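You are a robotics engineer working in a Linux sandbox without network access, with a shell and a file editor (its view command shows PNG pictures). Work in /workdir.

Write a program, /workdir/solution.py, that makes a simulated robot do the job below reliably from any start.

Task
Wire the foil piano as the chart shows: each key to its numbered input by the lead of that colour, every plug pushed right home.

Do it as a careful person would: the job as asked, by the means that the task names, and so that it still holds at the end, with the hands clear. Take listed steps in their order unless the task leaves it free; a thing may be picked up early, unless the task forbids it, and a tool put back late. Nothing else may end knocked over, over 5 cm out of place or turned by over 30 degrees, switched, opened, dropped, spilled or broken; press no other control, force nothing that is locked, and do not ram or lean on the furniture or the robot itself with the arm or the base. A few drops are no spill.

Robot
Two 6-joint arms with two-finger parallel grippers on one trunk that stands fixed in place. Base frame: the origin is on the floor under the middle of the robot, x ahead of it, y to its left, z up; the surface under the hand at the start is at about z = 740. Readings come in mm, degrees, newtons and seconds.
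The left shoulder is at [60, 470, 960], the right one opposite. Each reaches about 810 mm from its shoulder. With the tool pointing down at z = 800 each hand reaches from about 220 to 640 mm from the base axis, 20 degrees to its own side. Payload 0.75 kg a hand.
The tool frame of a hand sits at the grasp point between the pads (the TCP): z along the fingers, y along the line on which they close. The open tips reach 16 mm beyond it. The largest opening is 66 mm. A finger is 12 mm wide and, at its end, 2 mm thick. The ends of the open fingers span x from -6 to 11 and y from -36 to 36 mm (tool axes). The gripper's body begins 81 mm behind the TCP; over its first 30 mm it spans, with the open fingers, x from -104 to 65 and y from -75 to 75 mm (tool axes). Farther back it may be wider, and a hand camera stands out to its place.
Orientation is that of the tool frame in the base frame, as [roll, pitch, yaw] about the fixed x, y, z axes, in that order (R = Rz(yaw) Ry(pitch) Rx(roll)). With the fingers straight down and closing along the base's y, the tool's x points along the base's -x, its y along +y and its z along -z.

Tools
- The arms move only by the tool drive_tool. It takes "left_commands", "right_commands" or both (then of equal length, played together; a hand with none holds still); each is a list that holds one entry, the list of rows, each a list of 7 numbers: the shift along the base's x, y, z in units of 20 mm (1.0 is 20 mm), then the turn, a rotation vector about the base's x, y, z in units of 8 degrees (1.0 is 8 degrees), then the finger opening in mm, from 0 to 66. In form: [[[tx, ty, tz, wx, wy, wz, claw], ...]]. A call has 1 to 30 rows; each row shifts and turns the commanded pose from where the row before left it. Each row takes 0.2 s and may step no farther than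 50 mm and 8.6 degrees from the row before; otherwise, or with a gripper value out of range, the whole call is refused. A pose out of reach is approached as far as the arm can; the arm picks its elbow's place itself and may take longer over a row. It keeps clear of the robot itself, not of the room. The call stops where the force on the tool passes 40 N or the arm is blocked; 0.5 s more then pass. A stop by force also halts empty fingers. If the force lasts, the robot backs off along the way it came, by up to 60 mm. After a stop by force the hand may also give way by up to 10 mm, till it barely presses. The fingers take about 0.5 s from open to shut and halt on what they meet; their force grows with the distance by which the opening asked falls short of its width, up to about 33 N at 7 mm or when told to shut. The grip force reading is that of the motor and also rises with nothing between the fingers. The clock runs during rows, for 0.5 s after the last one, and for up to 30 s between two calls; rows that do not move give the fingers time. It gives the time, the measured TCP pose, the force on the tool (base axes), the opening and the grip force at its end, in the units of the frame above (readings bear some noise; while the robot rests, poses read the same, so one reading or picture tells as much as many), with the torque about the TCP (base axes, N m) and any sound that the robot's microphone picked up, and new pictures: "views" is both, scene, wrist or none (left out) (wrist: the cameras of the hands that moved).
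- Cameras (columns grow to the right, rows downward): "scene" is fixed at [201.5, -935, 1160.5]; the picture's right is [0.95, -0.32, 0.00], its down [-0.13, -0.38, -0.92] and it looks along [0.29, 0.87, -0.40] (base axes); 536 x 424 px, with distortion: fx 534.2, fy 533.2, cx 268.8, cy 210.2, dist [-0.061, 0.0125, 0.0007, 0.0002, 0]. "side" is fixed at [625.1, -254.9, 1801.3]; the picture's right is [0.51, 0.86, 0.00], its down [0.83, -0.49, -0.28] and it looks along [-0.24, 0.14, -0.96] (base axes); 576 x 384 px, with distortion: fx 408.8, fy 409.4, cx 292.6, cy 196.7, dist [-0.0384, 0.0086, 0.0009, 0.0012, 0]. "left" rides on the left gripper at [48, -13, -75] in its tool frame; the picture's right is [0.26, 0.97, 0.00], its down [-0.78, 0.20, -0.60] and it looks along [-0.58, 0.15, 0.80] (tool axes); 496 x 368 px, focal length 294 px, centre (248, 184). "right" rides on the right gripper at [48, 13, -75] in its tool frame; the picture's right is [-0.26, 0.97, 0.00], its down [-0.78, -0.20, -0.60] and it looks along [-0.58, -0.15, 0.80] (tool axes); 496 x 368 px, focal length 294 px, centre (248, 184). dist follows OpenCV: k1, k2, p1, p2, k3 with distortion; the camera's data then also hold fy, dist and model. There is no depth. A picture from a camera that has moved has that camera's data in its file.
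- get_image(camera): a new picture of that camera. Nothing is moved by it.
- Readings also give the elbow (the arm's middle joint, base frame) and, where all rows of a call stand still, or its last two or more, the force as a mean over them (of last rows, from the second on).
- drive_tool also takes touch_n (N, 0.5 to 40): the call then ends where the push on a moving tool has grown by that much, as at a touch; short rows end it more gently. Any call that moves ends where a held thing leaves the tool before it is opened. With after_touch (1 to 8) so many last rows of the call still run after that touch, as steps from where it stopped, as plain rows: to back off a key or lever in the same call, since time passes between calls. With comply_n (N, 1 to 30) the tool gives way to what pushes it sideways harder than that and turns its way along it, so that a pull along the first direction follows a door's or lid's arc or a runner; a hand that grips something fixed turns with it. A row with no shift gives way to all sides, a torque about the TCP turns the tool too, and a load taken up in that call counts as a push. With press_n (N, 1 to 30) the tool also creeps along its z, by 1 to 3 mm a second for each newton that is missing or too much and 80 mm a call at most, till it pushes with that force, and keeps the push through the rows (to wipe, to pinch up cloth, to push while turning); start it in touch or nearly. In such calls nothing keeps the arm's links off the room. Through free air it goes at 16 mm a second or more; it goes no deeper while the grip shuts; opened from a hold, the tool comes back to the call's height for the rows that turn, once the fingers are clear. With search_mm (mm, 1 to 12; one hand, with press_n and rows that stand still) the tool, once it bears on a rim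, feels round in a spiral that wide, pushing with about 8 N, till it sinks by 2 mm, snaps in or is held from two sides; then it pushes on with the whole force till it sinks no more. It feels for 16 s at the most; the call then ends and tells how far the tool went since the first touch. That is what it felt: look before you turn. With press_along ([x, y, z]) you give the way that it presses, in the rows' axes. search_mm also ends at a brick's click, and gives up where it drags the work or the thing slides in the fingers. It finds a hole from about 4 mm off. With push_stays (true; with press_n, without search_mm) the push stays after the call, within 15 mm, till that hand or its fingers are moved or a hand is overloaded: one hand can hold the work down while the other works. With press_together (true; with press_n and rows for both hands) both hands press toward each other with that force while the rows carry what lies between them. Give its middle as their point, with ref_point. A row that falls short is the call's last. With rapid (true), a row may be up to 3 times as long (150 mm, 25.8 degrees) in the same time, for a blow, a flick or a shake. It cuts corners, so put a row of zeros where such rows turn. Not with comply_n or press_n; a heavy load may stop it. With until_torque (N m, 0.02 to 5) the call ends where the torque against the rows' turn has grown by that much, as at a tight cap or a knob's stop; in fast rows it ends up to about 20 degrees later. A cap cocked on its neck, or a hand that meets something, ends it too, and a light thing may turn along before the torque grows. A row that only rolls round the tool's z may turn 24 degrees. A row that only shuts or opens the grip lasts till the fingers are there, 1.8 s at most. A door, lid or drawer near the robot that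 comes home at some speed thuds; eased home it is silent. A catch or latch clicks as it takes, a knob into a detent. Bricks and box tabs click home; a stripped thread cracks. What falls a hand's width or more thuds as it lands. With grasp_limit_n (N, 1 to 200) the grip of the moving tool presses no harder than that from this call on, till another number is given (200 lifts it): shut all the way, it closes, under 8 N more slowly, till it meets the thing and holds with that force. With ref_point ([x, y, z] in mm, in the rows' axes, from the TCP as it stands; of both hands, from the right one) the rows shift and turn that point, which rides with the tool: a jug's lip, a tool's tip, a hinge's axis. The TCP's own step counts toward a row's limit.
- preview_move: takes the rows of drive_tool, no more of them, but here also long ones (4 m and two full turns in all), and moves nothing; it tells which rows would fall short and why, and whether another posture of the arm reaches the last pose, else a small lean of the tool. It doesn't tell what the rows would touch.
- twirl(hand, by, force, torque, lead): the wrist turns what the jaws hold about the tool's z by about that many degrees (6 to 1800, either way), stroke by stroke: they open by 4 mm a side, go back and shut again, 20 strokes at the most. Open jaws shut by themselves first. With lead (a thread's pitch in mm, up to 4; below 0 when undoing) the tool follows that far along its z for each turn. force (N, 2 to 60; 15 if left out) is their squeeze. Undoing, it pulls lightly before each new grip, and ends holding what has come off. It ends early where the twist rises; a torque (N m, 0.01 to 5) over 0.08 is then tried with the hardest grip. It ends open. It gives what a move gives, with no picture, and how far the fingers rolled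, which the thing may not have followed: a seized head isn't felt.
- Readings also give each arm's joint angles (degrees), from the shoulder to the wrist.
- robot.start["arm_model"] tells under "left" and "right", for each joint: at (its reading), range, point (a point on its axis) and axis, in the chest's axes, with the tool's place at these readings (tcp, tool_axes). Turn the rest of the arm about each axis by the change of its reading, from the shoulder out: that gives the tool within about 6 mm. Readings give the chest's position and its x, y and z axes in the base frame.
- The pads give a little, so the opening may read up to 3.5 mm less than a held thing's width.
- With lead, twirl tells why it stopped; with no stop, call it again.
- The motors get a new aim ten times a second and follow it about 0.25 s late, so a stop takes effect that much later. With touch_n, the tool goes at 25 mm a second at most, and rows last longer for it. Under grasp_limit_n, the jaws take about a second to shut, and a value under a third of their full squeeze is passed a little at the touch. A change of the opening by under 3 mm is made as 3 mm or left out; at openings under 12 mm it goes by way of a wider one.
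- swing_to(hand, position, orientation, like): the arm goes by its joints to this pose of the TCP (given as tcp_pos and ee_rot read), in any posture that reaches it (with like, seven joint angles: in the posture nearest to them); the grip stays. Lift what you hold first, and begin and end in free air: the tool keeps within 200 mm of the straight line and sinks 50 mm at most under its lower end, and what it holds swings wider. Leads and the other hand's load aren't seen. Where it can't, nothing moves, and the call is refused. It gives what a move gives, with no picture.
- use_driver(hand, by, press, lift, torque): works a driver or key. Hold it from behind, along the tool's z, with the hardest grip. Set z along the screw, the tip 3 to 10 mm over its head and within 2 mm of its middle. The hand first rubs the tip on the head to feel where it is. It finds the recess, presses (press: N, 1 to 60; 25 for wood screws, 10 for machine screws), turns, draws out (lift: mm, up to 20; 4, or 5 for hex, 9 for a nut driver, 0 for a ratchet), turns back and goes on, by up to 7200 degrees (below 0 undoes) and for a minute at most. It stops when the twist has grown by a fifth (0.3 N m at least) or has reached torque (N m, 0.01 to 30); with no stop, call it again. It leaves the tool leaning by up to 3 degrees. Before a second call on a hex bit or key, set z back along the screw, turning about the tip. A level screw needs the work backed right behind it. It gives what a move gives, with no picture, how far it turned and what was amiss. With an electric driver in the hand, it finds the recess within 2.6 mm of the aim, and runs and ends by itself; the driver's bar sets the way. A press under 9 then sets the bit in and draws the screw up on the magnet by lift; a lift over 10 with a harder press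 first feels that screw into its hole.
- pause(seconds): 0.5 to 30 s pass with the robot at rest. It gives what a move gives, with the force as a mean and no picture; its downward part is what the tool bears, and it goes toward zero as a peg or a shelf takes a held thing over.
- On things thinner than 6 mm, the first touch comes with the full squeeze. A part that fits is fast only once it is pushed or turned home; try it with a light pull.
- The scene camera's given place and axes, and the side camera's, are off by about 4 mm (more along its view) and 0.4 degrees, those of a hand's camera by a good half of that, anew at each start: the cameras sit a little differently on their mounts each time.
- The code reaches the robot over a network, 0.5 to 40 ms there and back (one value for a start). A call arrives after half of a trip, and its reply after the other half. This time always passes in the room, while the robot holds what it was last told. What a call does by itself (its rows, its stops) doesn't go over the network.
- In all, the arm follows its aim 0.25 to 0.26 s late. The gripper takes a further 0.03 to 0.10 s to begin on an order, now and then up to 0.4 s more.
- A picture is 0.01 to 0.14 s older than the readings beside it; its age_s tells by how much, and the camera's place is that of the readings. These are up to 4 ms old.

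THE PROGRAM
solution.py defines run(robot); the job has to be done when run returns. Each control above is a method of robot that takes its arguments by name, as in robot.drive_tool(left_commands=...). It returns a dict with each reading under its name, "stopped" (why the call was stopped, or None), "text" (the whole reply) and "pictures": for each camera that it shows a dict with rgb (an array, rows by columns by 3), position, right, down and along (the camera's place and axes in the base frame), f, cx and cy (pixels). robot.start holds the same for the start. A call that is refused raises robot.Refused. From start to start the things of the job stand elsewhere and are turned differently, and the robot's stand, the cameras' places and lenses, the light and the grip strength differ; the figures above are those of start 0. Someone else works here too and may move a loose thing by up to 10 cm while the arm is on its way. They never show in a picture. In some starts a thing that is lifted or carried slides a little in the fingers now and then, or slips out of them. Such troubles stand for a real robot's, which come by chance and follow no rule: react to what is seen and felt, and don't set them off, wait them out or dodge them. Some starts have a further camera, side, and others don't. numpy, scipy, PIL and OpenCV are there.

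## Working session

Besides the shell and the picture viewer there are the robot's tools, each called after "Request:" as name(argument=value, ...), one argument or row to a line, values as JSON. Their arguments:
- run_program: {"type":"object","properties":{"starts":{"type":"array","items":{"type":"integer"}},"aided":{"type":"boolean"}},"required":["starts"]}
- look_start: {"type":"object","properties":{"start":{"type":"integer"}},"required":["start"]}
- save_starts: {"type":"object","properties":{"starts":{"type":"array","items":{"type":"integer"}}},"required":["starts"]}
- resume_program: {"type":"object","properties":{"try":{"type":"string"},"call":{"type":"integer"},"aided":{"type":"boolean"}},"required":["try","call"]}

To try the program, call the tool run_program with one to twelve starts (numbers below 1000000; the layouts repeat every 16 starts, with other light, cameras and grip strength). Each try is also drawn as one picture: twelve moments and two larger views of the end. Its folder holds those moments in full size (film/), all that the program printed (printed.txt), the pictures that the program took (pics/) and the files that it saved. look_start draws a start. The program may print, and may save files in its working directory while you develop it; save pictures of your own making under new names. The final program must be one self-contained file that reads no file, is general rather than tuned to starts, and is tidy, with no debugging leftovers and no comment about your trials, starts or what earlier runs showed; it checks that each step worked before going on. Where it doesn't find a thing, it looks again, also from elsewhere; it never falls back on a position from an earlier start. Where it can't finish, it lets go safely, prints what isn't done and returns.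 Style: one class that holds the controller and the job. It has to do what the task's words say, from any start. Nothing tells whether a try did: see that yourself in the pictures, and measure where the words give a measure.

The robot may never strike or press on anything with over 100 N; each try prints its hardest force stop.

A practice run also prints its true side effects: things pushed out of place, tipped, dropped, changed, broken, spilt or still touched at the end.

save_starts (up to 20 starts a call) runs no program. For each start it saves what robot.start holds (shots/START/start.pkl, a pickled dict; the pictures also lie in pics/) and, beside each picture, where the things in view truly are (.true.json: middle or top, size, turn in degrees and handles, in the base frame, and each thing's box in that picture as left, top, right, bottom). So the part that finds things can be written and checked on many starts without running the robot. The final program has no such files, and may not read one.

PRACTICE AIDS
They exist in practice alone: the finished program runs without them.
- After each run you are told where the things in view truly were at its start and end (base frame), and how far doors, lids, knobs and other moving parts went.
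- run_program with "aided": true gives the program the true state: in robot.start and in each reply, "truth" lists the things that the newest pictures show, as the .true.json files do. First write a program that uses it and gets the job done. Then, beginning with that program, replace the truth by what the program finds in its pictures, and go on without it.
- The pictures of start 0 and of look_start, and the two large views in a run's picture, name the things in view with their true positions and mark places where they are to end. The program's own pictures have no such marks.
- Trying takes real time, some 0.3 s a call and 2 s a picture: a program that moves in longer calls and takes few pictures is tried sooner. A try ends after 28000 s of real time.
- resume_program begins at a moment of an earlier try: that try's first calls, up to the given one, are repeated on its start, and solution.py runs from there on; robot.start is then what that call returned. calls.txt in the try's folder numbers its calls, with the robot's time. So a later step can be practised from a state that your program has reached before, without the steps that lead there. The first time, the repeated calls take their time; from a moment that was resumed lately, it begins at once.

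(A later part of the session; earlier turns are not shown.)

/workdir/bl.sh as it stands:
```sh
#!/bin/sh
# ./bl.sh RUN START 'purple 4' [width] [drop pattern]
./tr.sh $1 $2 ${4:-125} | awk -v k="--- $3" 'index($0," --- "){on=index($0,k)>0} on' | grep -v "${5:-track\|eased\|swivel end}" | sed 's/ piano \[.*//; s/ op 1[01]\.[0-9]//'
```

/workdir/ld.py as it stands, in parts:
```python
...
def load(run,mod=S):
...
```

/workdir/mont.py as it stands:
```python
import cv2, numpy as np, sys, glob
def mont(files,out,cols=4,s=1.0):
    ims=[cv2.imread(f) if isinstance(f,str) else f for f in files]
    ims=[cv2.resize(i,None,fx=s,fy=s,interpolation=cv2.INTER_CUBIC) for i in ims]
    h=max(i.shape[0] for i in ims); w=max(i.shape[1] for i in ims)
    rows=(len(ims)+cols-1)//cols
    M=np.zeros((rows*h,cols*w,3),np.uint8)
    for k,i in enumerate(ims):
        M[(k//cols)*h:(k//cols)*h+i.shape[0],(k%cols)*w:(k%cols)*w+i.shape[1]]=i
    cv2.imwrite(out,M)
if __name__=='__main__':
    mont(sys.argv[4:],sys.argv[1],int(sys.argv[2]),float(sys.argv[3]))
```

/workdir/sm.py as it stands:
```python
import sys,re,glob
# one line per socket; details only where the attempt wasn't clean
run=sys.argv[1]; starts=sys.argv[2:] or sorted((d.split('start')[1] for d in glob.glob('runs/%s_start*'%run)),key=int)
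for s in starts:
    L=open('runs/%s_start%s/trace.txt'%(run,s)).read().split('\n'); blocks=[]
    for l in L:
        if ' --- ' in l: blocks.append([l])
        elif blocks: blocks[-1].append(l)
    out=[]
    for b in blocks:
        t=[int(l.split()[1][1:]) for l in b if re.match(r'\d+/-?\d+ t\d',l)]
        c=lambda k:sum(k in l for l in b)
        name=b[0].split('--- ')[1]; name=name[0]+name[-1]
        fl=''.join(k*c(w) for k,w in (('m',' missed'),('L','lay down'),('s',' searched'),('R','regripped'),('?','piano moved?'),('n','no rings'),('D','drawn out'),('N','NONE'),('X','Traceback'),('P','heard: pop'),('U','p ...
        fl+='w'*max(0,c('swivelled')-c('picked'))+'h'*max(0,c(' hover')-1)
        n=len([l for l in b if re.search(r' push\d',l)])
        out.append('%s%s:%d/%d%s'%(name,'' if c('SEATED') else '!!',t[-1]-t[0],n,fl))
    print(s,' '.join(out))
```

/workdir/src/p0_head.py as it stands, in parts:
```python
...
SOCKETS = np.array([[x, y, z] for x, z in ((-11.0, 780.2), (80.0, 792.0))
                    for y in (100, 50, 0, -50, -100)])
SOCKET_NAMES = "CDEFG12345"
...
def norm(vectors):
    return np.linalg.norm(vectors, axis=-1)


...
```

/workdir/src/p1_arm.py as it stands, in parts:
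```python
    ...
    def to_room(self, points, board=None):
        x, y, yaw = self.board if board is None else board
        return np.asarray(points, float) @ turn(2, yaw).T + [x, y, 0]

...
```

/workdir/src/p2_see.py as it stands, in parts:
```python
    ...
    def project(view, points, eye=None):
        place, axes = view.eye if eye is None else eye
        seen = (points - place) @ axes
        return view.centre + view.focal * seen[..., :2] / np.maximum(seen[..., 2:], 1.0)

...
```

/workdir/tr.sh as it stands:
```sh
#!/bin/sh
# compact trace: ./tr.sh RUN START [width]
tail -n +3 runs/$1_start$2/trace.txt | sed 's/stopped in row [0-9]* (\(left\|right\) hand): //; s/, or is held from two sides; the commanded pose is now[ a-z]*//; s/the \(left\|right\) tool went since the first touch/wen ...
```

Request:
run_program(
  starts=[208,209,211,213,214,215,216,217,219,220,222,223],
  aided=true,
)

```text
start 208: the program ran to its end; ended at 1675 s after 804 calls; force stops 0; side effects: none; picture: runs/020_start208/film.png
truly, at the start (base frame, mm): red patch lead middle [581.0, 135.0, 743.0]; red plug middle [478.0, 174.0, 746.0], turned 80.0 degrees; red plug middle [471.0, 134.0, 746.0], turned 80.0 degrees; yellow patch lead middle [452.0, 32.0, 743.0]; yellow plug middle [359.0, 90.0, 746.0], turned 69.0 degrees; yellow plug middle [344.0, 52.0, 746.0], turned 69.0 degrees; green patch lead middle [443.0, 263.0, 743.0]; green plug middle [338.0, 231.0, 746.0], turned 117.0 degrees; green plug middle [356.0, 196.0, 746.0], turned 117.0 degrees; blue patch lead middle [544.0, -499.0, 743.0]; blue plug middle [452.0, -439.0, 746.0], turned 67.0 degrees; blue plug middle [436.0, -475.0, 746.0], turned 67.0 degrees; purple patch lead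 middle [485.0, -388.0, 743.0]; purple plug middle [375.0, -386.0, 746.0], turned 99.0 degrees; purple plug middle [382.0, -425.0, 746.0], turned 99.0 degrees; foil piano middle [509.0, -148.0, 767.0], turned -84.0 degrees
truly, at the end (base frame, mm): red patch lead middle [556.0, -92.0, 818.0]; red plug middle [488.0, -50.0, 792.0], turned -1.0 degrees; red plug middle [583.0, -90.0, 804.0], turned 167.0 degrees; yellow patch lead middle [545.0, -73.0, 818.0]; yellow plug middle [578.0, -40.0, 804.0], turned -38.0 degrees; yellow plug middle [493.0, -99.0, 792.0], turned 87.0 degrees; green patch lead middle [532.0, -127.0, 820.0]; green plug middle [588.0, -140.0, 804.0], turned -170.0 degrees; green plug middle [498.0, -149.0, 792.0], turned 98.0 degrees; blue patch lead middle [546.0, -214.0, 819.0]; blue plug middle [598.0, -240.0, 804.0], turned 10.0 degrees; blue plug middle [503.0, -199.0, 792.0], turned 77.0 degrees; purple patch lead middle [556.0, -196.0, 803.0]; purple plug middle [593.0, -190.0, 804.0], turned 10.0 degrees; purple plug middle [508.0, -249.0, 792.0], turned 84.0 degrees; small servo middle [366.0, -765.0, 756.0], turned -90.0 degrees
All ten plugs are home.
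filled 10 heard {'snap'} calls 804 pics 150 cpu 93 clock 1675.4

start 209: the program ran to its end; ended at 1532 s after 762 calls; force stops 0; side effects: none; picture: runs/020_start209/film.png
truly, at the start (base frame, mm): red patch lead middle [569.0, 294.0, 744.0]; red plug middle [462.0, 306.0, 749.0], turned 95.0 degrees; red plug middle [461.0, 262.0, 746.0], turned 100.0 degrees; yellow patch lead middle [407.0, 287.0, 743.0]; yellow plug middle [301.0, 256.0, 746.0], turned 117.0 degrees; yellow plug middle [319.0, 220.0, 746.0], turned 117.0 degrees; green patch lead middle [555.0, 400.0, 743.0]; green plug middle [454.0, 415.0, 746.0], turned 89.0 degrees; green plug middle [440.0, 379.0, 746.0], turned 98.0 degrees; blue patch lead middle [555.0, -301.0, 743.0]; blue plug middle [449.0, -270.0, 746.0], turned 84.0 degrees; blue plug middle [445.0, -310.0, 746.0], turned 84.0 degrees; purple patch lead middle [527.0, -229.0, 743.0]; purple plug middle [426.0, -185.0, 746.0], turned 77.0 degrees; purple plug middle [417.0, -224.0, 746.0], turned 77.0 degrees; foil piano middle [403.0, -1.0, 766.0], turned -94.0 degrees
truly, at the end (base frame, mm): red patch lead middle [436.0, 42.0, 807.0]; red plug middle [400.0, 99.0, 792.0], turned 90.0 degrees; red plug middle [487.0, 43.0, 804.0], turned 104.0 degrees; yellow patch lead middle [453.0, 79.0, 806.0]; yellow plug middle [396.0, 49.0, 792.0], turned 66.0 degrees; yellow plug middle [490.0, 93.0, 806.0], turned 115.0 degrees; green patch lead middle [431.0, -12.0, 818.0]; green plug middle [483.0, -7.0, 804.0], turned 11.0 degrees; green plug middle [392.0, 0.0, 792.0], turned 89.0 degrees; blue patch lead middle [439.0, -56.0, 813.0]; blue plug middle [476.0, -107.0, 804.0], turned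 65.0 degrees; blue plug middle [389.0, -50.0, 792.0], turned 85.0 degrees; purple patch lead middle [474.0, -115.0, 811.0]; purple plug middle [480.0, -57.0, 804.0], turned 48.0 degrees; purple plug middle [385.0, -100.0, 792.0], turned 82.0 degrees; small servo middle [316.0, -615.0, 756.0], turned -90.0 degrees
All ten plugs are home.
filled 10 heard {'snap'} calls 762 pics 129 cpu 77 clock 1531.8

start 211: the program ran to its end; ended at 1355 s after 680 calls; force stops 1, the hardest at 44 N; side effects: none; picture: runs/020_start211/film.png
truly, at the start (base frame, mm): red patch lead middle [434.0, 254.0, 743.0]; red plug middle [326.0, 276.0, 746.0], turned 89.0 degrees; red plug middle [325.0, 236.0, 746.0], turned 89.0 degrees; yellow patch lead middle [431.0, 129.0, 743.0]; yellow plug middle [341.0, 191.0, 746.0], turned 65.0 degrees; yellow plug middle [324.0, 155.0, 746.0], turned 64.0 degrees; green patch lead middle [525.0, 373.0, 743.0]; green plug middle [415.0, 360.0, 746.0], turned 107.0 degrees; green plug middle [427.0, 322.0, 746.0], turned 107.0 degrees; blue patch lead middle [430.0, -311.0, 743.0]; blue plug middle [323.0, -332.0, 746.0], turned 115.0 degrees; blue plug middle [336.0, -370.0, 746.0], turned 111.0 degrees; purple patch lead middle [450.0, -233.0, 743.0]; purple plug middle [331.0, -243.0, 746.0], turned 104.0 degrees; purple plug middle [360.0, -272.0, 746.0], turned 99.0 degrees; foil piano middle [423.0, -64.0, 767.0], turned -85.0 degrees
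truly, at the end (base frame, mm): red patch lead middle [482.0, 24.0, 824.0]; red plug middle [404.0, 35.0, 792.0], turned 108.0 degrees; red plug middle [498.0, -8.0, 804.0], turned 94.0 degrees; yellow patch lead middle [475.0, -28.0, 814.0]; yellow plug middle [408.0, -15.0, 792.0], turned 95.0 degrees; yellow plug middle [495.0, 42.0, 804.0], turned 131.0 degrees; green patch lead middle [484.0, -37.0, 842.0]; green plug middle [412.0, -65.0, 792.0], turned 92.0 degrees; green plug middle [502.0, -58.0, 804.0], turned 128.0 degrees; blue patch lead middle [461.0, -130.0, 824.0]; blue plug middle [510.0, -158.0, 804.0], turned 2.0 degrees; blue plug middle [416.0, -115.0, 792.0], turned 100.0 degrees; purple patch lead middle [483.0, -101.0, 818.0]; purple plug middle [419.0, -165.0, 792.0], turned 103.0 degrees; purple plug middle [506.0, -108.0, 804.0], turned -123.0 degrees; small servo middle [316.0, -665.0, 756.0], turned -90.0 degrees
All ten plugs are home.
filled 10 heard {'snap'} calls 680 pics 124 cpu 83 clock 1354.9

start 213: the program ran to its end; ended at 1359 s after 708 calls; force stops 0; side effects: none; picture: runs/020_start213/film.png
truly, at the start (base frame, mm): red patch lead middle [521.0, 269.0, 743.0]; red plug middle [432.0, 334.0, 746.0], turned 65.0 degrees; red plug middle [415.0, 297.0, 746.0], turned 65.0 degrees; yellow patch lead middle [386.0, 169.0, 743.0]; yellow plug middle [294.0, 230.0, 746.0], turned 67.0 degrees; yellow plug middle [279.0, 193.0, 746.0], turned 66.0 degrees; green patch lead middle [428.0, 412.0, 743.0]; green plug middle [322.0, 385.0, 746.0], turned 115.0 degrees; green plug middle [339.0, 348.0, 746.0], turned 115.0 degrees; blue patch lead middle [522.0, -383.0, 743.0]; blue plug middle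 [443.0, -306.0, 746.0], turned 56.0 degrees; blue plug middle [421.0, -339.0, 746.0], turned 56.0 degrees; purple patch lead middle [430.0, -267.0, 743.0]; purple plug middle [323.0, -245.0, 746.0], turned 85.0 degrees; purple plug middle [320.0, -285.0, 746.0], turned 85.0 degrees; foil piano middle [436.0, 10.0, 767.0], turned -86.0 degrees
truly, at the end (base frame, mm): red patch lead middle [461.0, 67.0, 807.0]; red plug middle [513.0, 65.0, 804.0], turned -53.0 degrees; red plug middle [419.0, 109.0, 792.0], turned 90.0 degrees; yellow patch lead middle [505.0, 49.0, 818.0]; yellow plug middle [422.0, 60.0, 792.0], turned 86.0 degrees; yellow plug middle [510.0, 115.0, 804.0], turned 114.0 degrees; green patch lead middle [465.0, 5.0, 816.0]; green plug middle [425.0, 10.0, 792.0], turned 91.0 degrees; green plug middle [516.0, 15.0, 807.0], turned -110.0 degrees; blue patch lead middle [489.0, -25.0, 814.0]; blue plug middle [522.0, -84.0, 804.0], turned 77.0 degrees; blue plug middle [428.0, -40.0, 792.0], turned 107.0 degrees; purple patch lead middle [510.0, -104.0, 818.0]; purple plug middle [519.0, -35.0, 804.0], turned 22.0 degrees; purple plug middle [431.0, -90.0, 792.0], turned 105.0 degrees; small servo middle [316.0, -615.0, 756.0], turned -90.0 degrees
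All ten plugs are home.
filled 10 heard {'snap'} calls 708 pics 126 cpu 75 clock 1359.3

start 214: the program ran to its end; ended at 1385 s after 699 calls; force stops 0; side effects: none; picture: runs/020_start214/film.png
truly, at the start (base frame, mm): red patch lead middle [555.0, 400.0, 743.0]; red plug middle [450.0, 366.0, 746.0], turned 118.0 degrees; red plug middle [469.0, 331.0, 746.0], turned 118.0 degrees; yellow patch lead middle [398.0, 278.0, 743.0]; yellow plug middle [290.0, 260.0, 746.0], turned 110.0 degrees; yellow plug middle [303.0, 222.0, 746.0], turned 110.0 degrees; green patch lead middle [417.0, 393.0, 743.0]; green plug middle [322.0, 448.0, 746.0], turned 70.0 degrees; green plug middle [308.0, 411.0, 746.0], turned 70.0 degrees; blue patch lead middle [531.0, -312.0, 743.0]; blue plug middle [427.0, -274.0, 746.0], turned 80.0 degrees; blue plug middle [421.0, -313.0, 746.0], turned 80.0 degrees; purple patch lead middle [487.0, -194.0, 743.0]; purple plug middle [378.0, -179.0, 746.0], turned 93.0 degrees; purple plug middle [380.0, -219.0, 746.0], turned 93.0 degrees; foil piano middle [405.0, 43.0, 766.0], turned -92.0 degrees
truly, at the end (base frame, mm): red patch lead middle [435.0, 91.0, 807.0]; red plug middle [396.0, 143.0, 792.0], turned 106.0 degrees; red plug middle [486.0, 91.0, 804.0], turned 116.0 degrees; yellow patch lead middle [473.0, 89.0, 820.0]; yellow plug middle [395.0, 93.0, 792.0], turned 103.0 degrees; yellow plug middle [487.0, 141.0, 804.0], turned 131.0 degrees; green patch lead middle [433.0, 20.0, 815.0]; green plug middle [485.0, 41.0, 804.0], turned -72.0 degrees; green plug middle [394.0, 43.0, 792.0], turned 98.0 degrees; blue patch lead middle [457.0, -3.0, 817.0]; blue plug middle [482.0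, -59.0, 804.0], turned 65.0 degrees; blue plug middle [392.0, -7.0, 792.0], turned 96.0 degrees; purple patch lead middle [468.0, -77.0, 813.0]; purple plug middle [483.0, -9.0, 804.0], turned 57.0 degrees; purple plug middle [391.0, -57.0, 792.0], turned 85.0 degrees; small servo middle [316.0, -565.0, 756.0], turned -90.0 degrees
All ten plugs are home.
filled 10 heard {'snap'} calls 699 pics 129 cpu 77 clock 1385.5

start 215: the program ran to its end; ended at 1560 s after 767 calls; force stops 0; side effects: none; picture: runs/020_start215/film.png
truly, at the start (base frame, mm): red patch lead middle [520.0, 241.0, 743.0]; red plug middle [412.0, 266.0, 746.0], turned 88.0 degrees; red plug middle [411.0, 226.0, 746.0], turned 88.0 degrees; yellow patch lead middle [441.0, 161.0, 743.0]; yellow plug middle [331.0, 162.0, 746.0], turned 100.0 degrees; yellow plug middle [338.0, 123.0, 746.0], turned 100.0 degrees; green patch lead middle [467.0, 396.0, 743.0]; green plug middle [359.0, 381.0, 746.0], turned 108.0 degrees; green plug middle [371.0, 343.0, 746.0], turned 108.0 degrees; blue patch lead middle [515.0, -485.0, 743.0]; blue plug middle [440.0, -405.0, 746.0], turned 54.0 degrees; blue plug middle [416.0, -437.0, 746.0], turned 54.0 degrees; purple patch lead middle [449.0, -281.0, 743.0]; purple plug middle [339.0, -278.0, 746.0], turned 99.0 degrees; purple plug middle [346.0, -318.0, 746.0], turned 99.0 degrees; foil piano middle [421.0, -53.0, 766.0], turned -86.0 degrees
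truly, at the end (base frame, mm): red patch lead middle [443.0, -11.0, 818.0]; red plug middle [404.0, 45.0, 792.0], turned 40.0 degrees; red plug middle [498.0, 2.0, 804.0], turned -40.0 degrees; yellow patch lead middle [450.0, 64.0, 817.0]; yellow plug middle [407.0, -4.0, 791.0], turned 88.0 degrees; yellow plug middle [495.0, 51.0, 804.0], turned 151.0 degrees; green patch lead middle [448.0, -28.0, 818.0]; green plug middle [410.0, -54.0, 792.0], turned 79.0 degrees; green plug middle [501.0, -49.0, 804.0], turned -23.0 degrees; blue patch lead middle [451.0, -132.0, 820.0]; blue plug middle [507.0, -148.0, 804.0], turned 92.0 degrees; blue plug middle [413.0, -104.0, 792.0], turned 90.0 degrees; purple patch lead middle [469.0, -106.0, 805.0]; purple plug middle [504.0, -98.0, 804.0], turned 20.0 degrees; purple plug middle [417.0, -154.0, 792.0], turned 95.0 degrees; small servo middle [316.0, -665.0, 756.0], turned -90.0 degrees
All ten plugs are home.
filled 10 heard {'snap'} calls 767 pics 139 cpu 93 clock 1559.8

start 216: the program ran to its end; ended at 1454 s after 710 calls; force stops 0; side effects: none; picture: runs/020_start216/film.png
truly, at the start (base frame, mm): red patch lead middle [476.0, 169.0, 743.0]; red plug middle [373.0, 208.0, 746.0], turned 79.0 degrees; red plug middle [366.0, 169.0, 746.0], turned 79.0 degrees; yellow patch lead middle [408.0, 97.0, 743.0]; yellow plug middle [300.0, 117.0, 746.0], turned 90.0 degrees; yellow plug middle [300.0, 77.0, 746.0], turned 90.0 degrees; green patch lead middle [449.0, 329.0, 743.0]; green plug middle [347.0, 289.0, 746.0], turned 122.0 degrees; green plug middle [368.0, 255.0, 746.0], turned 122.0 degrees; blue patch lead middle [533.0, -334.0, 743.0]; blue plug middle [437.0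, -387.0, 746.0], turned 129.0 degrees; blue plug middle [462.0, -418.0, 746.0], turned 129.0 degrees; purple patch lead middle [435.0, -305.0, 743.0]; purple plug middle [325.0, -306.0, 746.0], turned 101.0 degrees; purple plug middle [333.0, -345.0, 746.0], turned 101.0 degrees; foil piano middle [444.0, -116.0, 766.0], turned -83.0 degrees
truly, at the end (base frame, mm): red patch lead middle [473.0, -57.0, 807.0]; red plug middle [421.0, -18.0, 792.0], turned 81.0 degrees; red plug middle [517.0, -57.0, 804.0], turned 108.0 degrees; yellow patch lead middle [447.0, -40.0, 816.0]; yellow plug middle [511.0, -7.0, 804.0], turned -144.0 degrees; yellow plug middle [427.0, -68.0, 792.0], turned 108.0 degrees; green patch lead middle [474.0, -72.0, 829.0]; green plug middle [433.0, -117.0, 792.0], turned 76.0 degrees; green plug middle [523.0, -106.0, 804.0], turned 109.0 degrees; blue patch lead middle [490.0, -197.0, 821.0]; blue plug middle [439.0, -167.0, 792.0], turned 100.0 degrees; blue plug middle [536.0, -205.0, 804.0], turned -141.0 degrees; purple patch lead middle [495.0, -159.0, 804.0]; purple plug middle [530.0, -156.0, 804.0], turned 20.0 degrees; purple plug middle [445.0, -217.0, 792.0], turned 95.0 degrees; small servo middle [316.0, -715.0, 756.0], turned -90.0 degrees
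All ten plugs are home.
filled 10 heard {'snap'} calls 710 pics 127 cpu 82 clock 1453.7

start 217: the program ran to its end; ended at 1485 s after 748 calls; force stops 0; side effects: none; picture: runs/020_start217/film.png
truly, at the start (base frame, mm): red patch lead middle [594.0, 245.0, 743.0]; red plug middle [512.0, 318.0, 746.0], turned 59.0 degrees; red plug middle [491.0, 284.0, 746.0], turned 59.0 degrees; yellow patch lead middle [484.0, 228.0, 743.0]; yellow plug middle [373.0, 245.0, 746.0], turned 101.0 degrees; yellow plug middle [381.0, 206.0, 746.0], turned 101.0 degrees; green patch lead middle [518.0, 440.0, 743.0]; green plug middle [412.0, 411.0, 746.0], turned 116.0 degrees; green plug middle [429.0, 375.0, 746.0], turned 116.0 degrees; blue patch lead middle [525.0, -240.0, 743.0]; blue plug middle [424.0, -283.0, 746.0], turned 123.0 degrees; blue plug middle [445.0, -316.0, 746.0], turned 123.0 degrees; purple patch lead middle [436.0, -237.0, 743.0]; purple plug middle [330.0, -207.0, 746.0], turned 84.0 degrees; purple plug middle [326.0, -247.0, 746.0], turned 84.0 degrees; foil piano middle [452.0, 4.0, 766.0], turned -85.0 degrees
truly, at the end (base frame, mm): red patch lead middle [482.0, 58.0, 807.0]; red plug middle [528.0, 61.0, 804.0], turned -62.0 degrees; red plug middle [433.0, 103.0, 792.0], turned 97.0 degrees; yellow patch lead middle [533.0, 101.0, 823.0]; yellow plug middle [437.0, 53.0, 792.0], turned 104.0 degrees; yellow plug middle [524.0, 110.0, 804.0], turned 95.0 degrees; green patch lead middle [462.0, 15.0, 814.0]; green plug middle [441.0, 4.0, 792.0], turned 82.0 degrees; green plug middle [532.0, 11.0, 804.0], turned 39.0 degrees; blue patch lead middle [517.0, -21.0, 825.0]; blue plug middle [445.0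, -46.0, 792.0], turned -72.0 degrees; blue plug middle [539.0, -89.0, 804.0], turned -102.0 degrees; purple patch lead middle [539.0, -96.0, 808.0]; purple plug middle [535.0, -39.0, 804.0], turned 42.0 degrees; purple plug middle [449.0, -96.0, 792.0], turned 102.0 degrees; small servo middle [366.0, -615.0, 756.0], turned -90.0 degrees
All ten plugs are home.
filled 10 heard {'snap'} calls 748 pics 132 cpu 84 clock 1485.2

start 219: the program ran to its end; ended at 1364 s after 663 calls; force stops 0; side effects: none; picture: runs/020_start219/film.png
truly, at the start (base frame, mm): red patch lead middle [497.0, 197.0, 743.0]; red plug middle [413.0, 268.0, 746.0], turned 61.0 degrees; red plug middle [393.0, 233.0, 746.0], turned 60.0 degrees; yellow patch lead middle [446.0, 124.0, 743.0]; yellow plug middle [343.0, 163.0, 746.0], turned 79.0 degrees; yellow plug middle [336.0, 124.0, 746.0], turned 79.0 degrees; green patch lead middle [392.0, 259.0, 743.0]; green plug middle [312.0, 335.0, 746.0], turned 57.0 degrees; green plug middle [290.0, 302.0, 746.0], turned 57.0 degrees; blue patch lead middle [385.0, -415.0, 743.0]; blue plug middle [277.0, -392.0, 746.0], turned 88.0 degrees; blue plug middle [276.0, -432.0, 746.0], turned 88.0 degrees; purple patch lead middle [397.0, -231.0, 743.0]; purple plug middle [292.0, -262.0, 746.0], turned 117.0 degrees; purple plug middle [310.0, -297.0, 746.0], turned 117.0 degrees; foil piano middle [396.0, -80.0, 767.0], turned -93.0 degrees
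truly, at the end (base frame, mm): red patch lead middle [426.0, -26.0, 807.0]; red plug middle [389.0, 20.0, 792.0], turned 82.0 degrees; red plug middle [478.0, -34.0, 804.0], turned 91.0 degrees; yellow patch lead middle [440.0, 0.0, 805.0]; yellow plug middle [387.0, -30.0, 792.0], turned 95.0 degrees; yellow plug middle [480.0, 16.0, 804.0], turned 121.0 degrees; green patch lead middle [467.0, -54.0, 826.0]; green plug middle [475.0, -84.0, 804.0], turned -80.0 degrees; green plug middle [385.0, -80.0, 792.0], turned -31.0 degrees; blue patch lead middle [431.0, -131.0, 817.0]; blue plug middle [471.0, -184.0, 804.0], turned 65.0 degrees; blue plug middle [382.0, -130.0, 792.0], turned 98.0 degrees; purple patch lead middle [449.0, -143.0, 810.0]; purple plug middle [473.0, -134.0, 803.0], turned 53.0 degrees; purple plug middle [380.0, -180.0, 792.0], turned 74.0 degrees; small servo middle [266.0, -665.0, 756.0], turned -90.0 degrees
All ten plugs are home.
filled 10 heard {'snap'} calls 663 pics 125 cpu 81 clock 1364.1

start 220: the program ran to its end; ended at 1340 s after 659 calls; force stops 0; side effects: none; picture: runs/020_start220/film.png
truly, at the start (base frame, mm): red patch lead middle [558.0, 281.0, 743.0]; red plug middle [444.0, 282.0, 746.0], turned 103.0 degrees; red plug middle [459.0, 244.0, 746.0], turned 95.0 degrees; yellow patch lead middle [412.0, 114.0, 743.0]; yellow plug middle [331.0, 189.0, 746.0], turned 58.0 degrees; yellow plug middle [310.0, 155.0, 746.0], turned 58.0 degrees; green patch lead middle [540.0, 331.0, 744.0]; green plug middle [442.0, 377.0, 746.0], turned 70.0 degrees; green plug middle [430.0, 338.0, 746.0], turned 78.0 degrees; blue patch lead middle [571.0, -322.0, 744.0]; blue plug middle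 [462.0, -321.0, 746.0], turned 103.0 degrees; blue plug middle [466.0, -363.0, 746.0], turned 100.0 degrees; purple patch lead middle [467.0, -307.0, 743.0]; purple plug middle [359.0, -287.0, 746.0], turned 90.0 degrees; purple plug middle [360.0, -327.0, 746.0], turned 90.0 degrees; foil piano middle [464.0, -52.0, 767.0], turned -94.0 degrees
truly, at the end (base frame, mm): red patch lead middle [484.0, -22.0, 817.0]; red plug middle [460.0, 49.0, 792.0], turned 68.0 degrees; red plug middle [547.0, -7.0, 804.0], turned 40.0 degrees; yellow patch lead middle [478.0, 25.0, 814.0]; yellow plug middle [457.0, -1.0, 792.0], turned 69.0 degrees; yellow plug middle [551.0, 43.0, 804.0], turned 117.0 degrees; green patch lead middle [483.0, -76.0, 838.0]; green plug middle [543.0, -57.0, 804.0], turned -171.0 degrees; green plug middle [453.0, -50.0, 792.0], turned 61.0 degrees; blue patch lead middle [499.0, -156.0, 813.0]; blue plug middle [537.0, -156.0, 804.0], turned -138.0 degrees; blue plug middle [449.0, -100.0, 792.0], turned 82.0 degrees; purple patch lead middle [491.0, -105.0, 805.0]; purple plug middle [540.0, -107.0, 804.0], turned 28.0 degrees; purple plug middle [446.0, -150.0, 792.0], turned 59.0 degrees; small servo middle [316.0, -665.0, 756.0], turned -90.0 degrees
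All ten plugs are home.
filled 10 heard {'snap'} calls 659 pics 123 cpu 81 clock 1339.5

start 222: the program ran to its end; ended at 1327 s after 633 calls; force stops 0; side effects: none; picture: runs/020_start222/film.png
truly, at the start (base frame, mm): red patch lead middle [532.0, 252.0, 743.0]; red plug middle [427.0, 284.0, 746.0], turned 83.0 degrees; red plug middle [422.0, 244.0, 746.0], turned 83.0 degrees; yellow patch lead middle [399.0, 209.0, 743.0]; yellow plug middle [294.0, 244.0, 746.0], turned 85.0 degrees; yellow plug middle [290.0, 204.0, 746.0], turned 85.0 degrees; green patch lead middle [399.0, 335.0, 743.0]; green plug middle [313.0, 401.0, 746.0], turned 60.0 degrees; green plug middle [293.0, 366.0, 746.0], turned 60.0 degrees; blue patch lead middle [574.0, -352.0, 743.0]; blue plug middle [469.0, -319.0, 746.0], turned 83.0 degrees; blue plug middle [464.0, -359.0, 746.0], turned 83.0 degrees; purple patch lead middle [410.0, -199.0, 743.0]; purple plug middle [301.0, -184.0, 746.0], turned 93.0 degrees; purple plug middle [303.0, -224.0, 746.0], turned 93.0 degrees; foil piano middle [408.0, -18.0, 766.0], turned -89.0 degrees
truly, at the end (base frame, mm): red patch lead middle [437.0, 22.0, 815.0]; red plug middle [396.0, 82.0, 792.0], turned 77.0 degrees; red plug middle [488.0, 33.0, 804.0], turned 104.0 degrees; yellow patch lead middle [444.0, 52.0, 810.0]; yellow plug middle [397.0, 32.0, 792.0], turned 79.0 degrees; yellow plug middle [487.0, 83.0, 804.0], turned -172.0 degrees; green patch lead middle [437.0, -31.0, 807.0]; green plug middle [488.0, -16.0, 804.0], turned 42.0 degrees; green plug middle [397.0, -18.0, 792.0], turned -81.0 degrees; blue patch lead middle [479.0, -72.0, 822.0]; blue plug middle [490.0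, -117.0, 804.0], turned 46.0 degrees; blue plug middle [398.0, -68.0, 792.0], turned 98.0 degrees; purple patch lead middle [454.0, -63.0, 806.0]; purple plug middle [489.0, -67.0, 804.0], turned 39.0 degrees; purple plug middle [399.0, -118.0, 792.0], turned 77.0 degrees; small servo middle [316.0, -615.0, 756.0], turned -90.0 degrees
All ten plugs are home.
filled 10 heard {'snap'} calls 633 pics 125 cpu 73 clock 1326.9

start 223: the program ran to its end; ended at 1252 s after 626 calls; force stops 0; side effects: none; picture: runs/020_start223/film.png
truly, at the start (base frame, mm): red patch lead middle [508.0, 291.0, 743.0]; red plug middle [404.0, 328.0, 746.0], turned 81.0 degrees; red plug middle [398.0, 289.0, 746.0], turned 81.0 degrees; yellow patch lead middle [414.0, 249.0, 743.0]; yellow plug middle [301.0, 255.0, 746.0], turned 112.0 degrees; yellow plug middle [316.0, 218.0, 746.0], turned 112.0 degrees; green patch lead middle [439.0, 474.0, 743.0]; green plug middle [335.0, 438.0, 746.0], turned 119.0 degrees; green plug middle [354.0, 404.0, 746.0], turned 119.0 degrees; blue patch lead middle [488.0, -254.0, 743.0]; blue plug middle [383.0, -288.0, 746.0], turned 118.0 degrees; blue plug middle [402.0, -323.0, 746.0], turned 118.0 degrees; purple patch lead middle [541.0, -190.0, 744.0]; purple plug middle [430.0, -169.0, 746.0], turned 90.0 degrees; purple plug middle [435.0, -211.0, 746.0], turned 89.0 degrees; foil piano middle [435.0, 3.0, 766.0], turned -86.0 degrees
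truly, at the end (base frame, mm): red patch lead middle [471.0, 61.0, 813.0]; red plug middle [417.0, 102.0, 792.0], turned 97.0 degrees; red plug middle [511.0, 59.0, 804.0], turned 170.0 degrees; yellow patch lead middle [463.0, 88.0, 816.0]; yellow plug middle [421.0, 52.0, 792.0], turned 101.0 degrees; yellow plug middle [507.0, 109.0, 803.0], turned -118.0 degrees; green patch lead middle [481.0, 26.0, 816.0]; green plug middle [425.0, 2.0, 792.0], turned 98.0 degrees; green plug middle [515.0, 9.0, 804.0], turned 141.0 degrees; blue patch lead middle [476.0, -83.0, 829.0]; blue plug middle [428.0, -47.0, 792.0], turned 100.0 degrees; blue plug middle [523.0, -90.0, 804.0], turned -145.0 degrees; purple patch lead middle [513.0, -103.0, 809.0]; purple plug middle [519.0, -41.0, 803.0], turned 42.0 degrees; purple plug middle [432.0, -97.0, 792.0], turned 86.0 degrees; small servo middle [316.0, -615.0, 756.0], turned -90.0 degrees
All ten plugs are home.
filled 10 heard {'snap'} calls 626 pics 119 cpu 74 clock 1252.5
```

```bash
cd /workdir && python sm.py 020; for s in 209 213; do grep -E 'gaps|SEATED (yellow 1|green 3)|again [0-9A-G]' runs/020_start$s/trace.txt | cut -c1-200; done; ./bl.sh 020 209 'yellow 1' 130 'track' | tail -16;  ./bl.sh 020 213 'green 3' 130 'track' | tail -18
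```

```text
208 yD:162/19sRD y1:156/6Ls pG:105/6s p4:109/6s bF:95/5s b5:128/9sNh rC:98/6s r2:200/19LsR gE:155/7Ls g3:283/7Lsshhh
209 pG:126/5s p4:91/8 yD:118/7 y1:103/11 bF:107/5s b5:156/18sRR rC:119/5s r2:110/6s gE:184/25sRR g3:260/6Ls
211 pG:99/5D p4:91/4s yD:107/6D y1:85/6 bF:143/19sR b5:89/8 rC:113/5s r2:116/6s gE:140/7L g3:206/6L
213 yD:99/5D y1:96/7 pG:110/6 p4:94/7s rC:118/5s r2:92/6 bF:120/6s b5:151/21RR gE:102/5 g3:220/21RR
214 yD:141/24R y1:91/5s pG:116/5s p4:96/4s rC:120/7s r2:102/6 bF:121/12s b5:94/4s gE:105/6s g3:196/28sR
215 yD:187/28sRR y1:109/9s pG:107/5s p4:90/5 rC:261/7Lssshh r2:109/4s bF:104/5 b5:119/6s gE:99/6 g3:207/8L
216 pG:85/4 p4:97/5s yD:122/7s y1:98/6s bF:128/14R b5:132/10sR rC:107/6s r2:189/5Ls gE:158/7L g3:173/4s
217 pG:97/6 p4:109/6s yD:119/5s y1:145/15sR rC:97/5s r2:100/6 bF:111/5s b5:98/9 gE:110/5s g3:341/11LLsnn
219 pG:99/5D p4:95/5s yD:98/6s y1:114/6s rC:106/4s r2:110/5s bF:110/5s b5:112/12R gE:151/9L g3:206/5L
220 yD:179/5ssDh y1:105/5s bF:105/6s b5:99/5s pG:100/4s p4:94/5s rC:113/5s r2:83/5 gE:118/6sR g3:179/9L
222 pG:102/6D p4:130/7s yD:116/6s y1:111/7s rC:109/7s r2:100/5s bF:102/4s b5:87/7 gE:107/6s g3:196/6s
223 pG:98/8 p4:96/5s yD:119/6s y1:95/4s rC:87/6 r2:108/7s bF:111/5 b5:134/12sR gE:113/4s g3:136/6
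302/62 t590 SEATED yellow 1 [ 0.3 -1.2 14. ] tilt 0 piano [403.0, -1.0] -4.0 mine [408.3  -4.5  -4.7] gap 0.2
745/123 t1476 SEATED green 3 [ 0.2 -0.4 12. ] tilt 0 piano [403.0, -1.0] -4.0 mine [408.8  -5.2  -4.7] gap -0.3
749/125 t1485 gaps [('C', None), ('D', None), ('E', None), ('F', -0.4), ('G', -1.6), ('1', None), ('2', None), ('3', 0.8), ('4', 0.7), ('5', 1.0)]
754/126 t1502 gaps [('C', -1.1), ('D', -1.7), ('E', None), ('1', 1.9), ('2', 0.2)]
759/127 t1519 gaps [('E', -0.6), ('1', None)]
761/128 t1526 gaps [('1', -0.1)]
180/47 t346 SEATED yellow 1 [ 1.1 -0.4 12. ] tilt 1 piano [436.0, 10.0] 4.0 mine [441.5  13.8   4. ] gap -0.8
650/115 t1234 SEATED green 3 [-0.8 -0.5 14. ] tilt 2 piano [436.0, 10.0] 4.0 mine [441.4  13.5   4.2] gap 1.6
668/117 t1261 SEATED green 3 [ 0.2 -0.6 15. ] tilt 1 piano [436.0, 10.0] 4.0 mine [441.4  13.5   4.2] gap 2.3
687/119 t1289 SEATED green 3 [ 0.2 -0.6 15. ] tilt 1 piano [436.0, 10.0] 4.0 mine [441.4  13.5   4.2] gap 2.3
693/121 t1308 gaps [('C', None), ('D', None), ('E', None), ('F', -2.1), ('G', -0.7), ('1', None), ('2', None), ('3', None), ('4', -0.4), ('5', 1.2)]
698/122 t1325 gaps [('C', 0.4), ('D', 2.6), ('E', -3.2), ('1', 0.3), ('2', 0.9), ('3', None)]
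700/123 t1328 gaps [('D', 2.0), ('3', 1.9)]
704/124 t1342 gaps [('D', None), ('3', 1.1)]
707/125 t1353 gaps [('D', 0.2)]
285/60 t563 lowered tip [-0.4 -0.3 -5.3] rot [0.3 -0.3 -0.3] F [-0.5 -1. 1.7]
286/61 t563 at l q 1.00 true-sock [-0.7 -1.2 21. ] | err [0.2 0.8 -0.7] tilt 1 true 3
286/61 t563 engaged? [0.4 0.1 5.2] 15.8 1.0
287/61 t565 push8,0,0 tip [-0.4 -0. -5.3] rot [0. -0.1 0. ] F [2.8 -1.5 6.6]
288/61 t567 push13,0,0 tip [-0.7 0.4 -8.4] rot [-0.1 0.1 0.1] F [2.3 -2.2 13. ]
289/61 t569 push16,0,0 tip [-0.4 0.5 -9.4] rot [0. 0.1 0.1] F [0.5 -0.8 17.1]
290/61 t571 push17,3,0 tip [-0.8 0.2 -12.6] rot [-0.3 2.7 -0. ] F [0. -0.6 16.8]
291/61 t572 push17,-3,0 tip [0.7 0.5 -12.8] rot [0.2 -2.5 0.2] F [3. -4.4 18.3]
292/61 t574 push17,0,2 tip [0.3 0.9 -12.9] rot [2.3 -0.5 -0.1] F [-1. 1.6 16.5]
293/61 t576 push17,0,-2 tip [0.2 0. -13. ] rot [-1.9 0.1 0.1] F [1.5 -2.2 18.8]
294/61 t578 push18,6,0 tip [-1.5 0.3 -13. ] rot [-0.5 6.1 -0.4] F [-2.4 2. 18.5]
295/61 t578 drive None ['heard: snap']
295/61 t579 push18,-6,0 tip [1.3 0.5 -13.1] rot [0. -5.2 0.7] F [3.2 -3.3 19.8]
296/61 t581 push15,0,0 tip [0.5 0.3 -13.4] rot [-0. -1.3 -0.2] F [0.6 0.9 12.6]
297/61 t583 push19,0,0 tip [0.2 0.6 -13.1] rot [0.1 0.3 -0.1] F [0.1 1. 20.5]
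302/62 t590 SEATED yellow 1 [0.3 -1.2 14. ] tilt 0
663/116 t1254 push21,0,0 tip [0.7 -0. -14.1] rot [-0.3 -0.2 -0.4] F [-2.3 1.5 18.6]
668/117 t1261 SEATED green 3 [0.2 -0.6 15. ] tilt 1
674/117 t1269 regripped
675/118 t1269 at l q 1.00 true-sock [0.2 -0.6 15. ] | err [0. 0.2 -1.1] tilt 1 true 2
675/118 t1269 engaged? [0.1 0.1 11.6] 30.5 1.0
676/118 t1272 push15,0,0 tip [0.2 0.7 -13.3] rot [0.6 -0.1 -0.4] F [1.9 -2.7 19.3]
677/118 t1273 push19,0,0 tip [0.3 0.5 -13.3] rot [0.4 -0.1 -0.4] F [-1.9 1.6 18.4]
678/118 t1275 push19,2,0 tip [0.4 0.4 -13.3] rot [-0.4 1.5 0.6] F [-4.1 2.5 17.7]
679/118 t1277 push19,-2,0 tip [1. 0.2 -13.5] rot [-0.1 -1.4 -0.5] F [-0.6 0.1 21.3]
680/118 t1278 push19,0,2 tip [0.8 0.5 -13.7] rot [1.5 -0.3 0.9] F [-4.6 3.3 17.9]
681/118 t1280 push19,0,-2 tip [0.8 -0.2 -13.7] rot [-1.5 0.2 -0.2] F [-0.9 0.3 20.2]
682/118 t1282 push21,0,0 tip [0.7 0.2 -13.7] rot [-0.3 -0.3 -0.6] F [-3.2 2. 19.1]
687/119 t1289 SEATED green 3 [0.2 -0.6 15. ] tilt 1
693/121 t1308 gaps [('C', None), ('D', None), ('E', None), ('F', -2.1), ('G', -0.7), ('1', None), ('2', None), ('3', None), ('4', 
698/122 t1325 gaps [('C', 0.4), ('D', 2.6), ('E', -3.2), ('1', 0.3), ('2', 0.9), ('3', None)]
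700/123 t1328 gaps [('D', 2.0), ('3', 1.9)]
704/124 t1342 gaps [('D', None), ('3', 1.1)]
707/125 t1353 gaps [('D', 0.2)]
```

```bash
cd /workdir && ./bl.sh 020 213 'green 3' 130 'track' | sed -n '7,32p'; echo; grep -h SEATED runs/020_start*/trace.txt runs/019_start*/trace.txt | python -c "
import sys,re,collections
D=collections.defaultdict(list)
for l in sys.stdin:
    m=re.search(r'SEATED \w+ (\S) \[(.*?)\].*gap (\S+)',l)
    if m: D[round(float(m[2].split()[2]))].append(m[3])
import numpy as np
for k in sorted(D):
    g=np.array([float(x) for x in D[k] if x!='None']); print(k,len(D[k]),'None',D[k].count('None'),np.round(np.percentile(g,[0,5,50,95,100]),1) if len(g) else '')
"
```

```text
621/111 t1187 swivelled l q 0.95 lean 30.6 mid [6.9 -0.8 13.4] | err [-2.7 1.4 -3.1] tilt 2 true 5
626/113 t1199 hover l q 0.95 lean 29.0 mid [7.1 -0.9 12.7] yaw -15 | err [2.3 0.7 -3.3] tilt 1 true 5
637/113 t1215 lowered tip [1.8 -0.2 -6.3] rot [0.4 0. -0. ] F [-2.1 2.1 0.6]
638/114 t1215 at l q 0.97 true-sock [-0.8 -0.5 22. ] | err [2.2 -0.2 -2.6] tilt 2 true 3
638/114 t1215 engaged? [-0.8 0.2 6.1] 30.6 1.0
639/114 t1217 push8,0,0 tip [0.6 0.5 -9.8] rot [0. 0.6 0.2] F [0.1 0.4 3.7]
640/114 t1219 push13,0,0 tip [2. 0.3 -12.2] rot [0.1 -0.3 -0.2] F [3.7 -2. 15. ]
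641/114 t1220 push16,0,0 tip [2.7 -0. -13.3] rot [-0.3 -0.2 -0.3] F [0.1 -0.9 14.1]
642/114 t1222 push17,3,0 tip [1.8 0.3 -14.8] rot [-0. 3. 0.5] F [-4.2 2.2 16.1]
643/114 t1222 drive None ['heard: snap']
643/114 t1224 push17,-3,0 tip [3.5 0.1 -16.3] rot [-0.2 -2.7 -0.8] F [1.6 -3.2 17.1]
644/114 t1226 push15,0,0 tip [3.1 -0.1 -16.6] rot [0.2 -0.7 0.3] F [-4.8 2.6 14.1]
645/114 t1227 push19,0,0 tip [2.3 -0.1 -17.8] rot [-0. 0.4 0.5] F [-3.4 1.7 19.5]
650/115 t1234 SEATED green 3 [-0.8 -0.5 14. ] tilt 2
655/115 t1241 regripped
656/116 t1241 at l q 1.00 true-sock [0.2 -0.6 14. ] | err [0.2 0.3 -1. ] tilt 1 true 1
656/116 t1241 engaged? [0.1 0.1 12.5] 30.5 1.0
657/116 t1244 push15,0,0 tip [0.2 0.2 -13.6] rot [0.4 0.1 -0.6] F [-1.4 0.7 18.5]
658/116 t1245 push19,0,0 tip [0.1 0.2 -13.6] rot [-0.1 -0. -0.1] F [1.2 -1.2 17. ]
659/116 t1247 push19,2,0 tip [0.3 -0.1 -13.5] rot [-0.1 1.7 0.1] F [-3. 2.4 17.1]
660/116 t1249 push19,-2,0 tip [1.1 -0. -13.8] rot [-0. -1.3 -0.2] F [-1. 0.1 21.4]
661/116 t1251 push19,0,2 tip [0.5 0.5 -13.8] rot [1.2 -0.7 0.7] F [-3.1 1.5 15.7]
662/116 t1252 push19,0,-2 tip [0.7 -0.4 -14.1] rot [-1.3 0.4 -0.3] F [-1.7 0.5 21.1]
663/116 t1254 push21,0,0 tip [0.7 -0. -14.1] rot [-0.3 -0.2 -0.4] F [-2.3 1.5 18.6]
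668/117 t1261 SEATED green 3 [0.2 -0.6 15. ] tilt 1
674/117 t1269 regripped

11 13 None 0 [-0.8 -0.7 -0.4  2.1  3.1]
12 160 None 2 [-1.8 -1.4 -0.6  0.4  3.7]
13 4 None 0 [0.6 0.6 1.1 4.1 4.6]
14 12 None 0 [0.2 0.5 1.6 2.6 2.6]
15 3 None 0 [2.3 2.3 2.3 3.  3.1]
```

```bash
cd /workdir && cat > zv.py <<'E'
# zv.py out cols RUN:START:IDX:SOCKET ...  zoom on a socket
from ld import *
C={}; ims=[]
for a in sys.argv[3:]:
    r,s,i,k=a.split(':'); key='%s_start%s'%(r,s)
    if key not in C: C[key]=load(key)
    w,V=C[key]; v=V[int(i)]; w.board=v.board; p=w.to_room(S.SOCKETS[S.SOCKET_NAMES.index(k)]+[0,0,8]); c=w.project(v,p)
    z=np.linalg.norm(p-v.eye[0])/v.focal*7
    M=np.array([[-z,0,175+z*c[0]],[0,-z,175+z*c[1]]]); im=cv2.warpAffine(np.clip(v.rgb[...,::-1]*1.3,0,255).astype(np.uint8),M,(350,350),flags=cv2.INTER_CUBIC)
    cv2.putText(im,a,(3,14),0,0.5,(0,255,255),1); ims.append(im)
mont(ims,sys.argv[1],int(sys.argv[2]),1)
E
python zv.py /tmp/a.png 4 020:213:113:3 020:213:114:3 020:213:115:3 020:213:119:3 020:209:60:1 020:209:61:1 020:209:62:1 020:209:126:1
```

```text
(no output)
```

View /tmp/a.png

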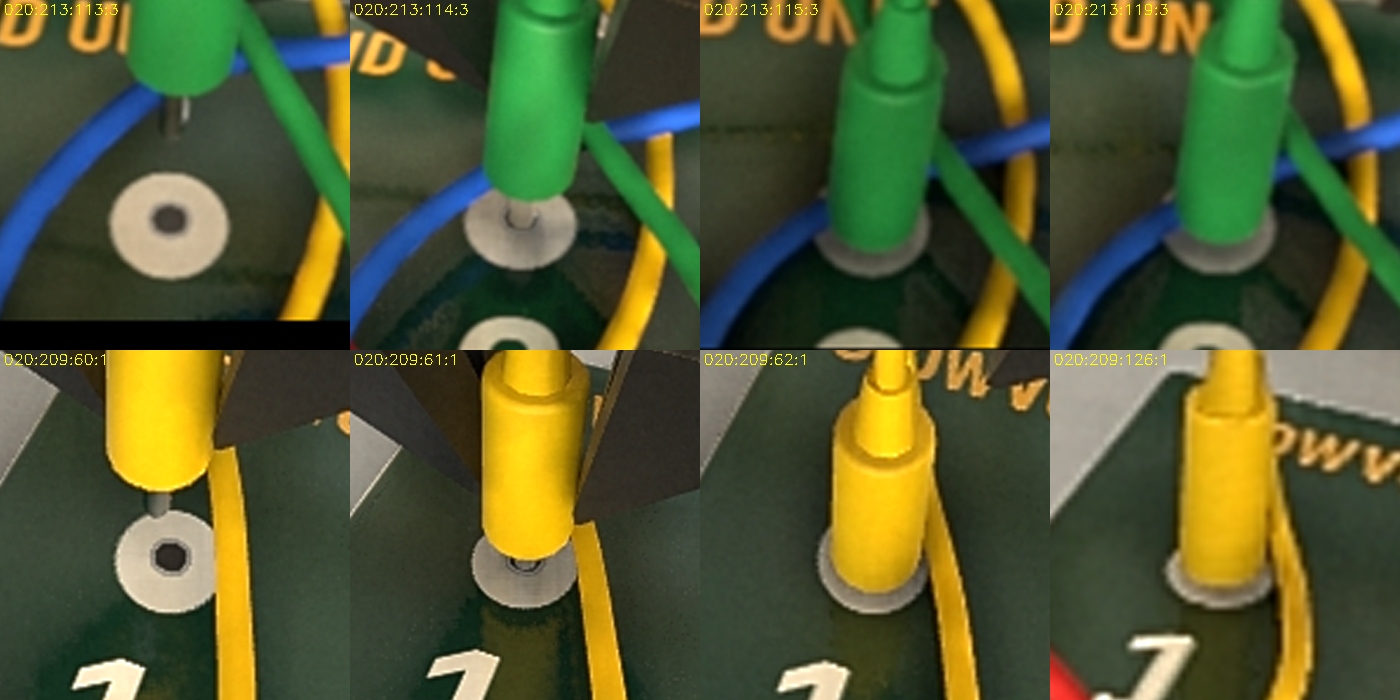

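```bash
cd /workdir && cat > t55.py <<'E'
import re,glob,sys
for d in sorted(sum((glob.glob('runs/%s_start*'%r) for r in sys.argv[1:]),[])):
    L=open(d+'/trace.txt').read().split('\n'); blocks=[]
    for l in L:
        if ' --- ' in l: blocks.append([l])
        elif blocks: blocks[-1].append(l)
    for b in blocks:
        s=''; views=[]
        for l in b:
            m=re.search(r'SEATED \w+ (\S) (?:\[(.*?)\])?.*gap (\S+)',l)
            if m: s+=' [z%s gap %s v%s] '%(m[2].split()[2] if m[2] else '?',m[3],l.split()[0].split('/')[1])
            elif 'heard: snap' in l: s+='S'
            elif 'heard: pop' in l: s+='P'
            elif re.search(r' push\d',l): s+='.'
            elif 'regripped' in l: s+='R'
        if 'R' in s or re.search(r'z1[3-9]',s): print(d[5:8],d[14:],b[0].split('--- ')[1],s)
E
python t55.py 019 020
```

```text
019 192 yellow 1 ......... [z14. gap 0.8 v50] R..S... [z12. gap -0.7 v52] 
019 192 blue F .............. [z13.8 gap 2.6 v162] R....S.... [z11.8 gap -1.1 v164] 
019 202 blue F .S... [z11.8 gap 3.6 v72] R....... [z11.8 gap -0.2 v74] 
019 202 red 2 .............. [z14. gap 2.6 v114] R.S........ [z12. gap 0.2 v116] 
019 205 green 3 ......... [z14. gap 1.5 v163] R...S..... [z12. gap -1.1 v165] 
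020 208 yellow D ......... [z13.8 gap 1.4 v41] R........S.. [z11.8 gap -1.1 v43] 
020 208 red 2 ........... [z14. gap 1.6 v109] RS........ [z12. gap None v111] 
020 209 yellow 1 ........S... [z14. gap 0.2 v62] 
020 209 blue 5 .S... [z11. gap 1.5 v78] R....... [z12. gap 1.0 v80] R....... [z12. gap 0.4 v82] 
020 209 green E .........S.. [z13.8 gap 1.9 v106] R....... [z12.8 gap 0.6 v108] R....... [z11.8 gap -0.9 v110] 
020 211 blue F ......... [z13.8 gap 1.6 v74] R..S........ [z11.8 gap -0.8 v76] 
020 213 blue 5 ....S... [z12. gap 0.5 v95] R....... [z12. gap 0.5 v97] R....... [z12. gap 0.7 v99] 
020 213 green 3 ....S... [z14. gap 1.6 v115] R....... [z15. gap 2.3 v117] R....... [z15. gap 2.3 v119] 
020 214 yellow D .............. [z13.8 gap 1.9 v45] R..S........ [z11.8 gap -0.1 v47] 
020 214 green 3 .............. [z15. gap 3.1 v122] R.......S....... [z12. gap -1.2 v124] 
020 215 yellow D ........... [z12.8 gap 4.6 v40] R..S........ [z11.8 gap 3.0 v42] R....... [z10.8 gap 3.1 v44] 
020 216 blue F ........ [z12.8 gap 0.8 v70] RS...... [z11.8 gap -0.9 v72] 
020 216 blue 5 ...S... [z13. gap 1.4 v80] R.... [z12. gap -0.8 v82] 
020 217 yellow 1 .....S... [z14. gap 1.4 v64] R....... [z12. gap -0.1 v66] 
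020 219 blue 5 ..S... [z11. gap 1.2 v95] R....... [z12. gap 0.1 v97] 
020 220 green E ...S... [z11.8 gap 3.7 v108] R
020 223 blue 5 ..S... [z12. gap 0.7 v95] R....... [z12. gap -0.1 v97] 
```

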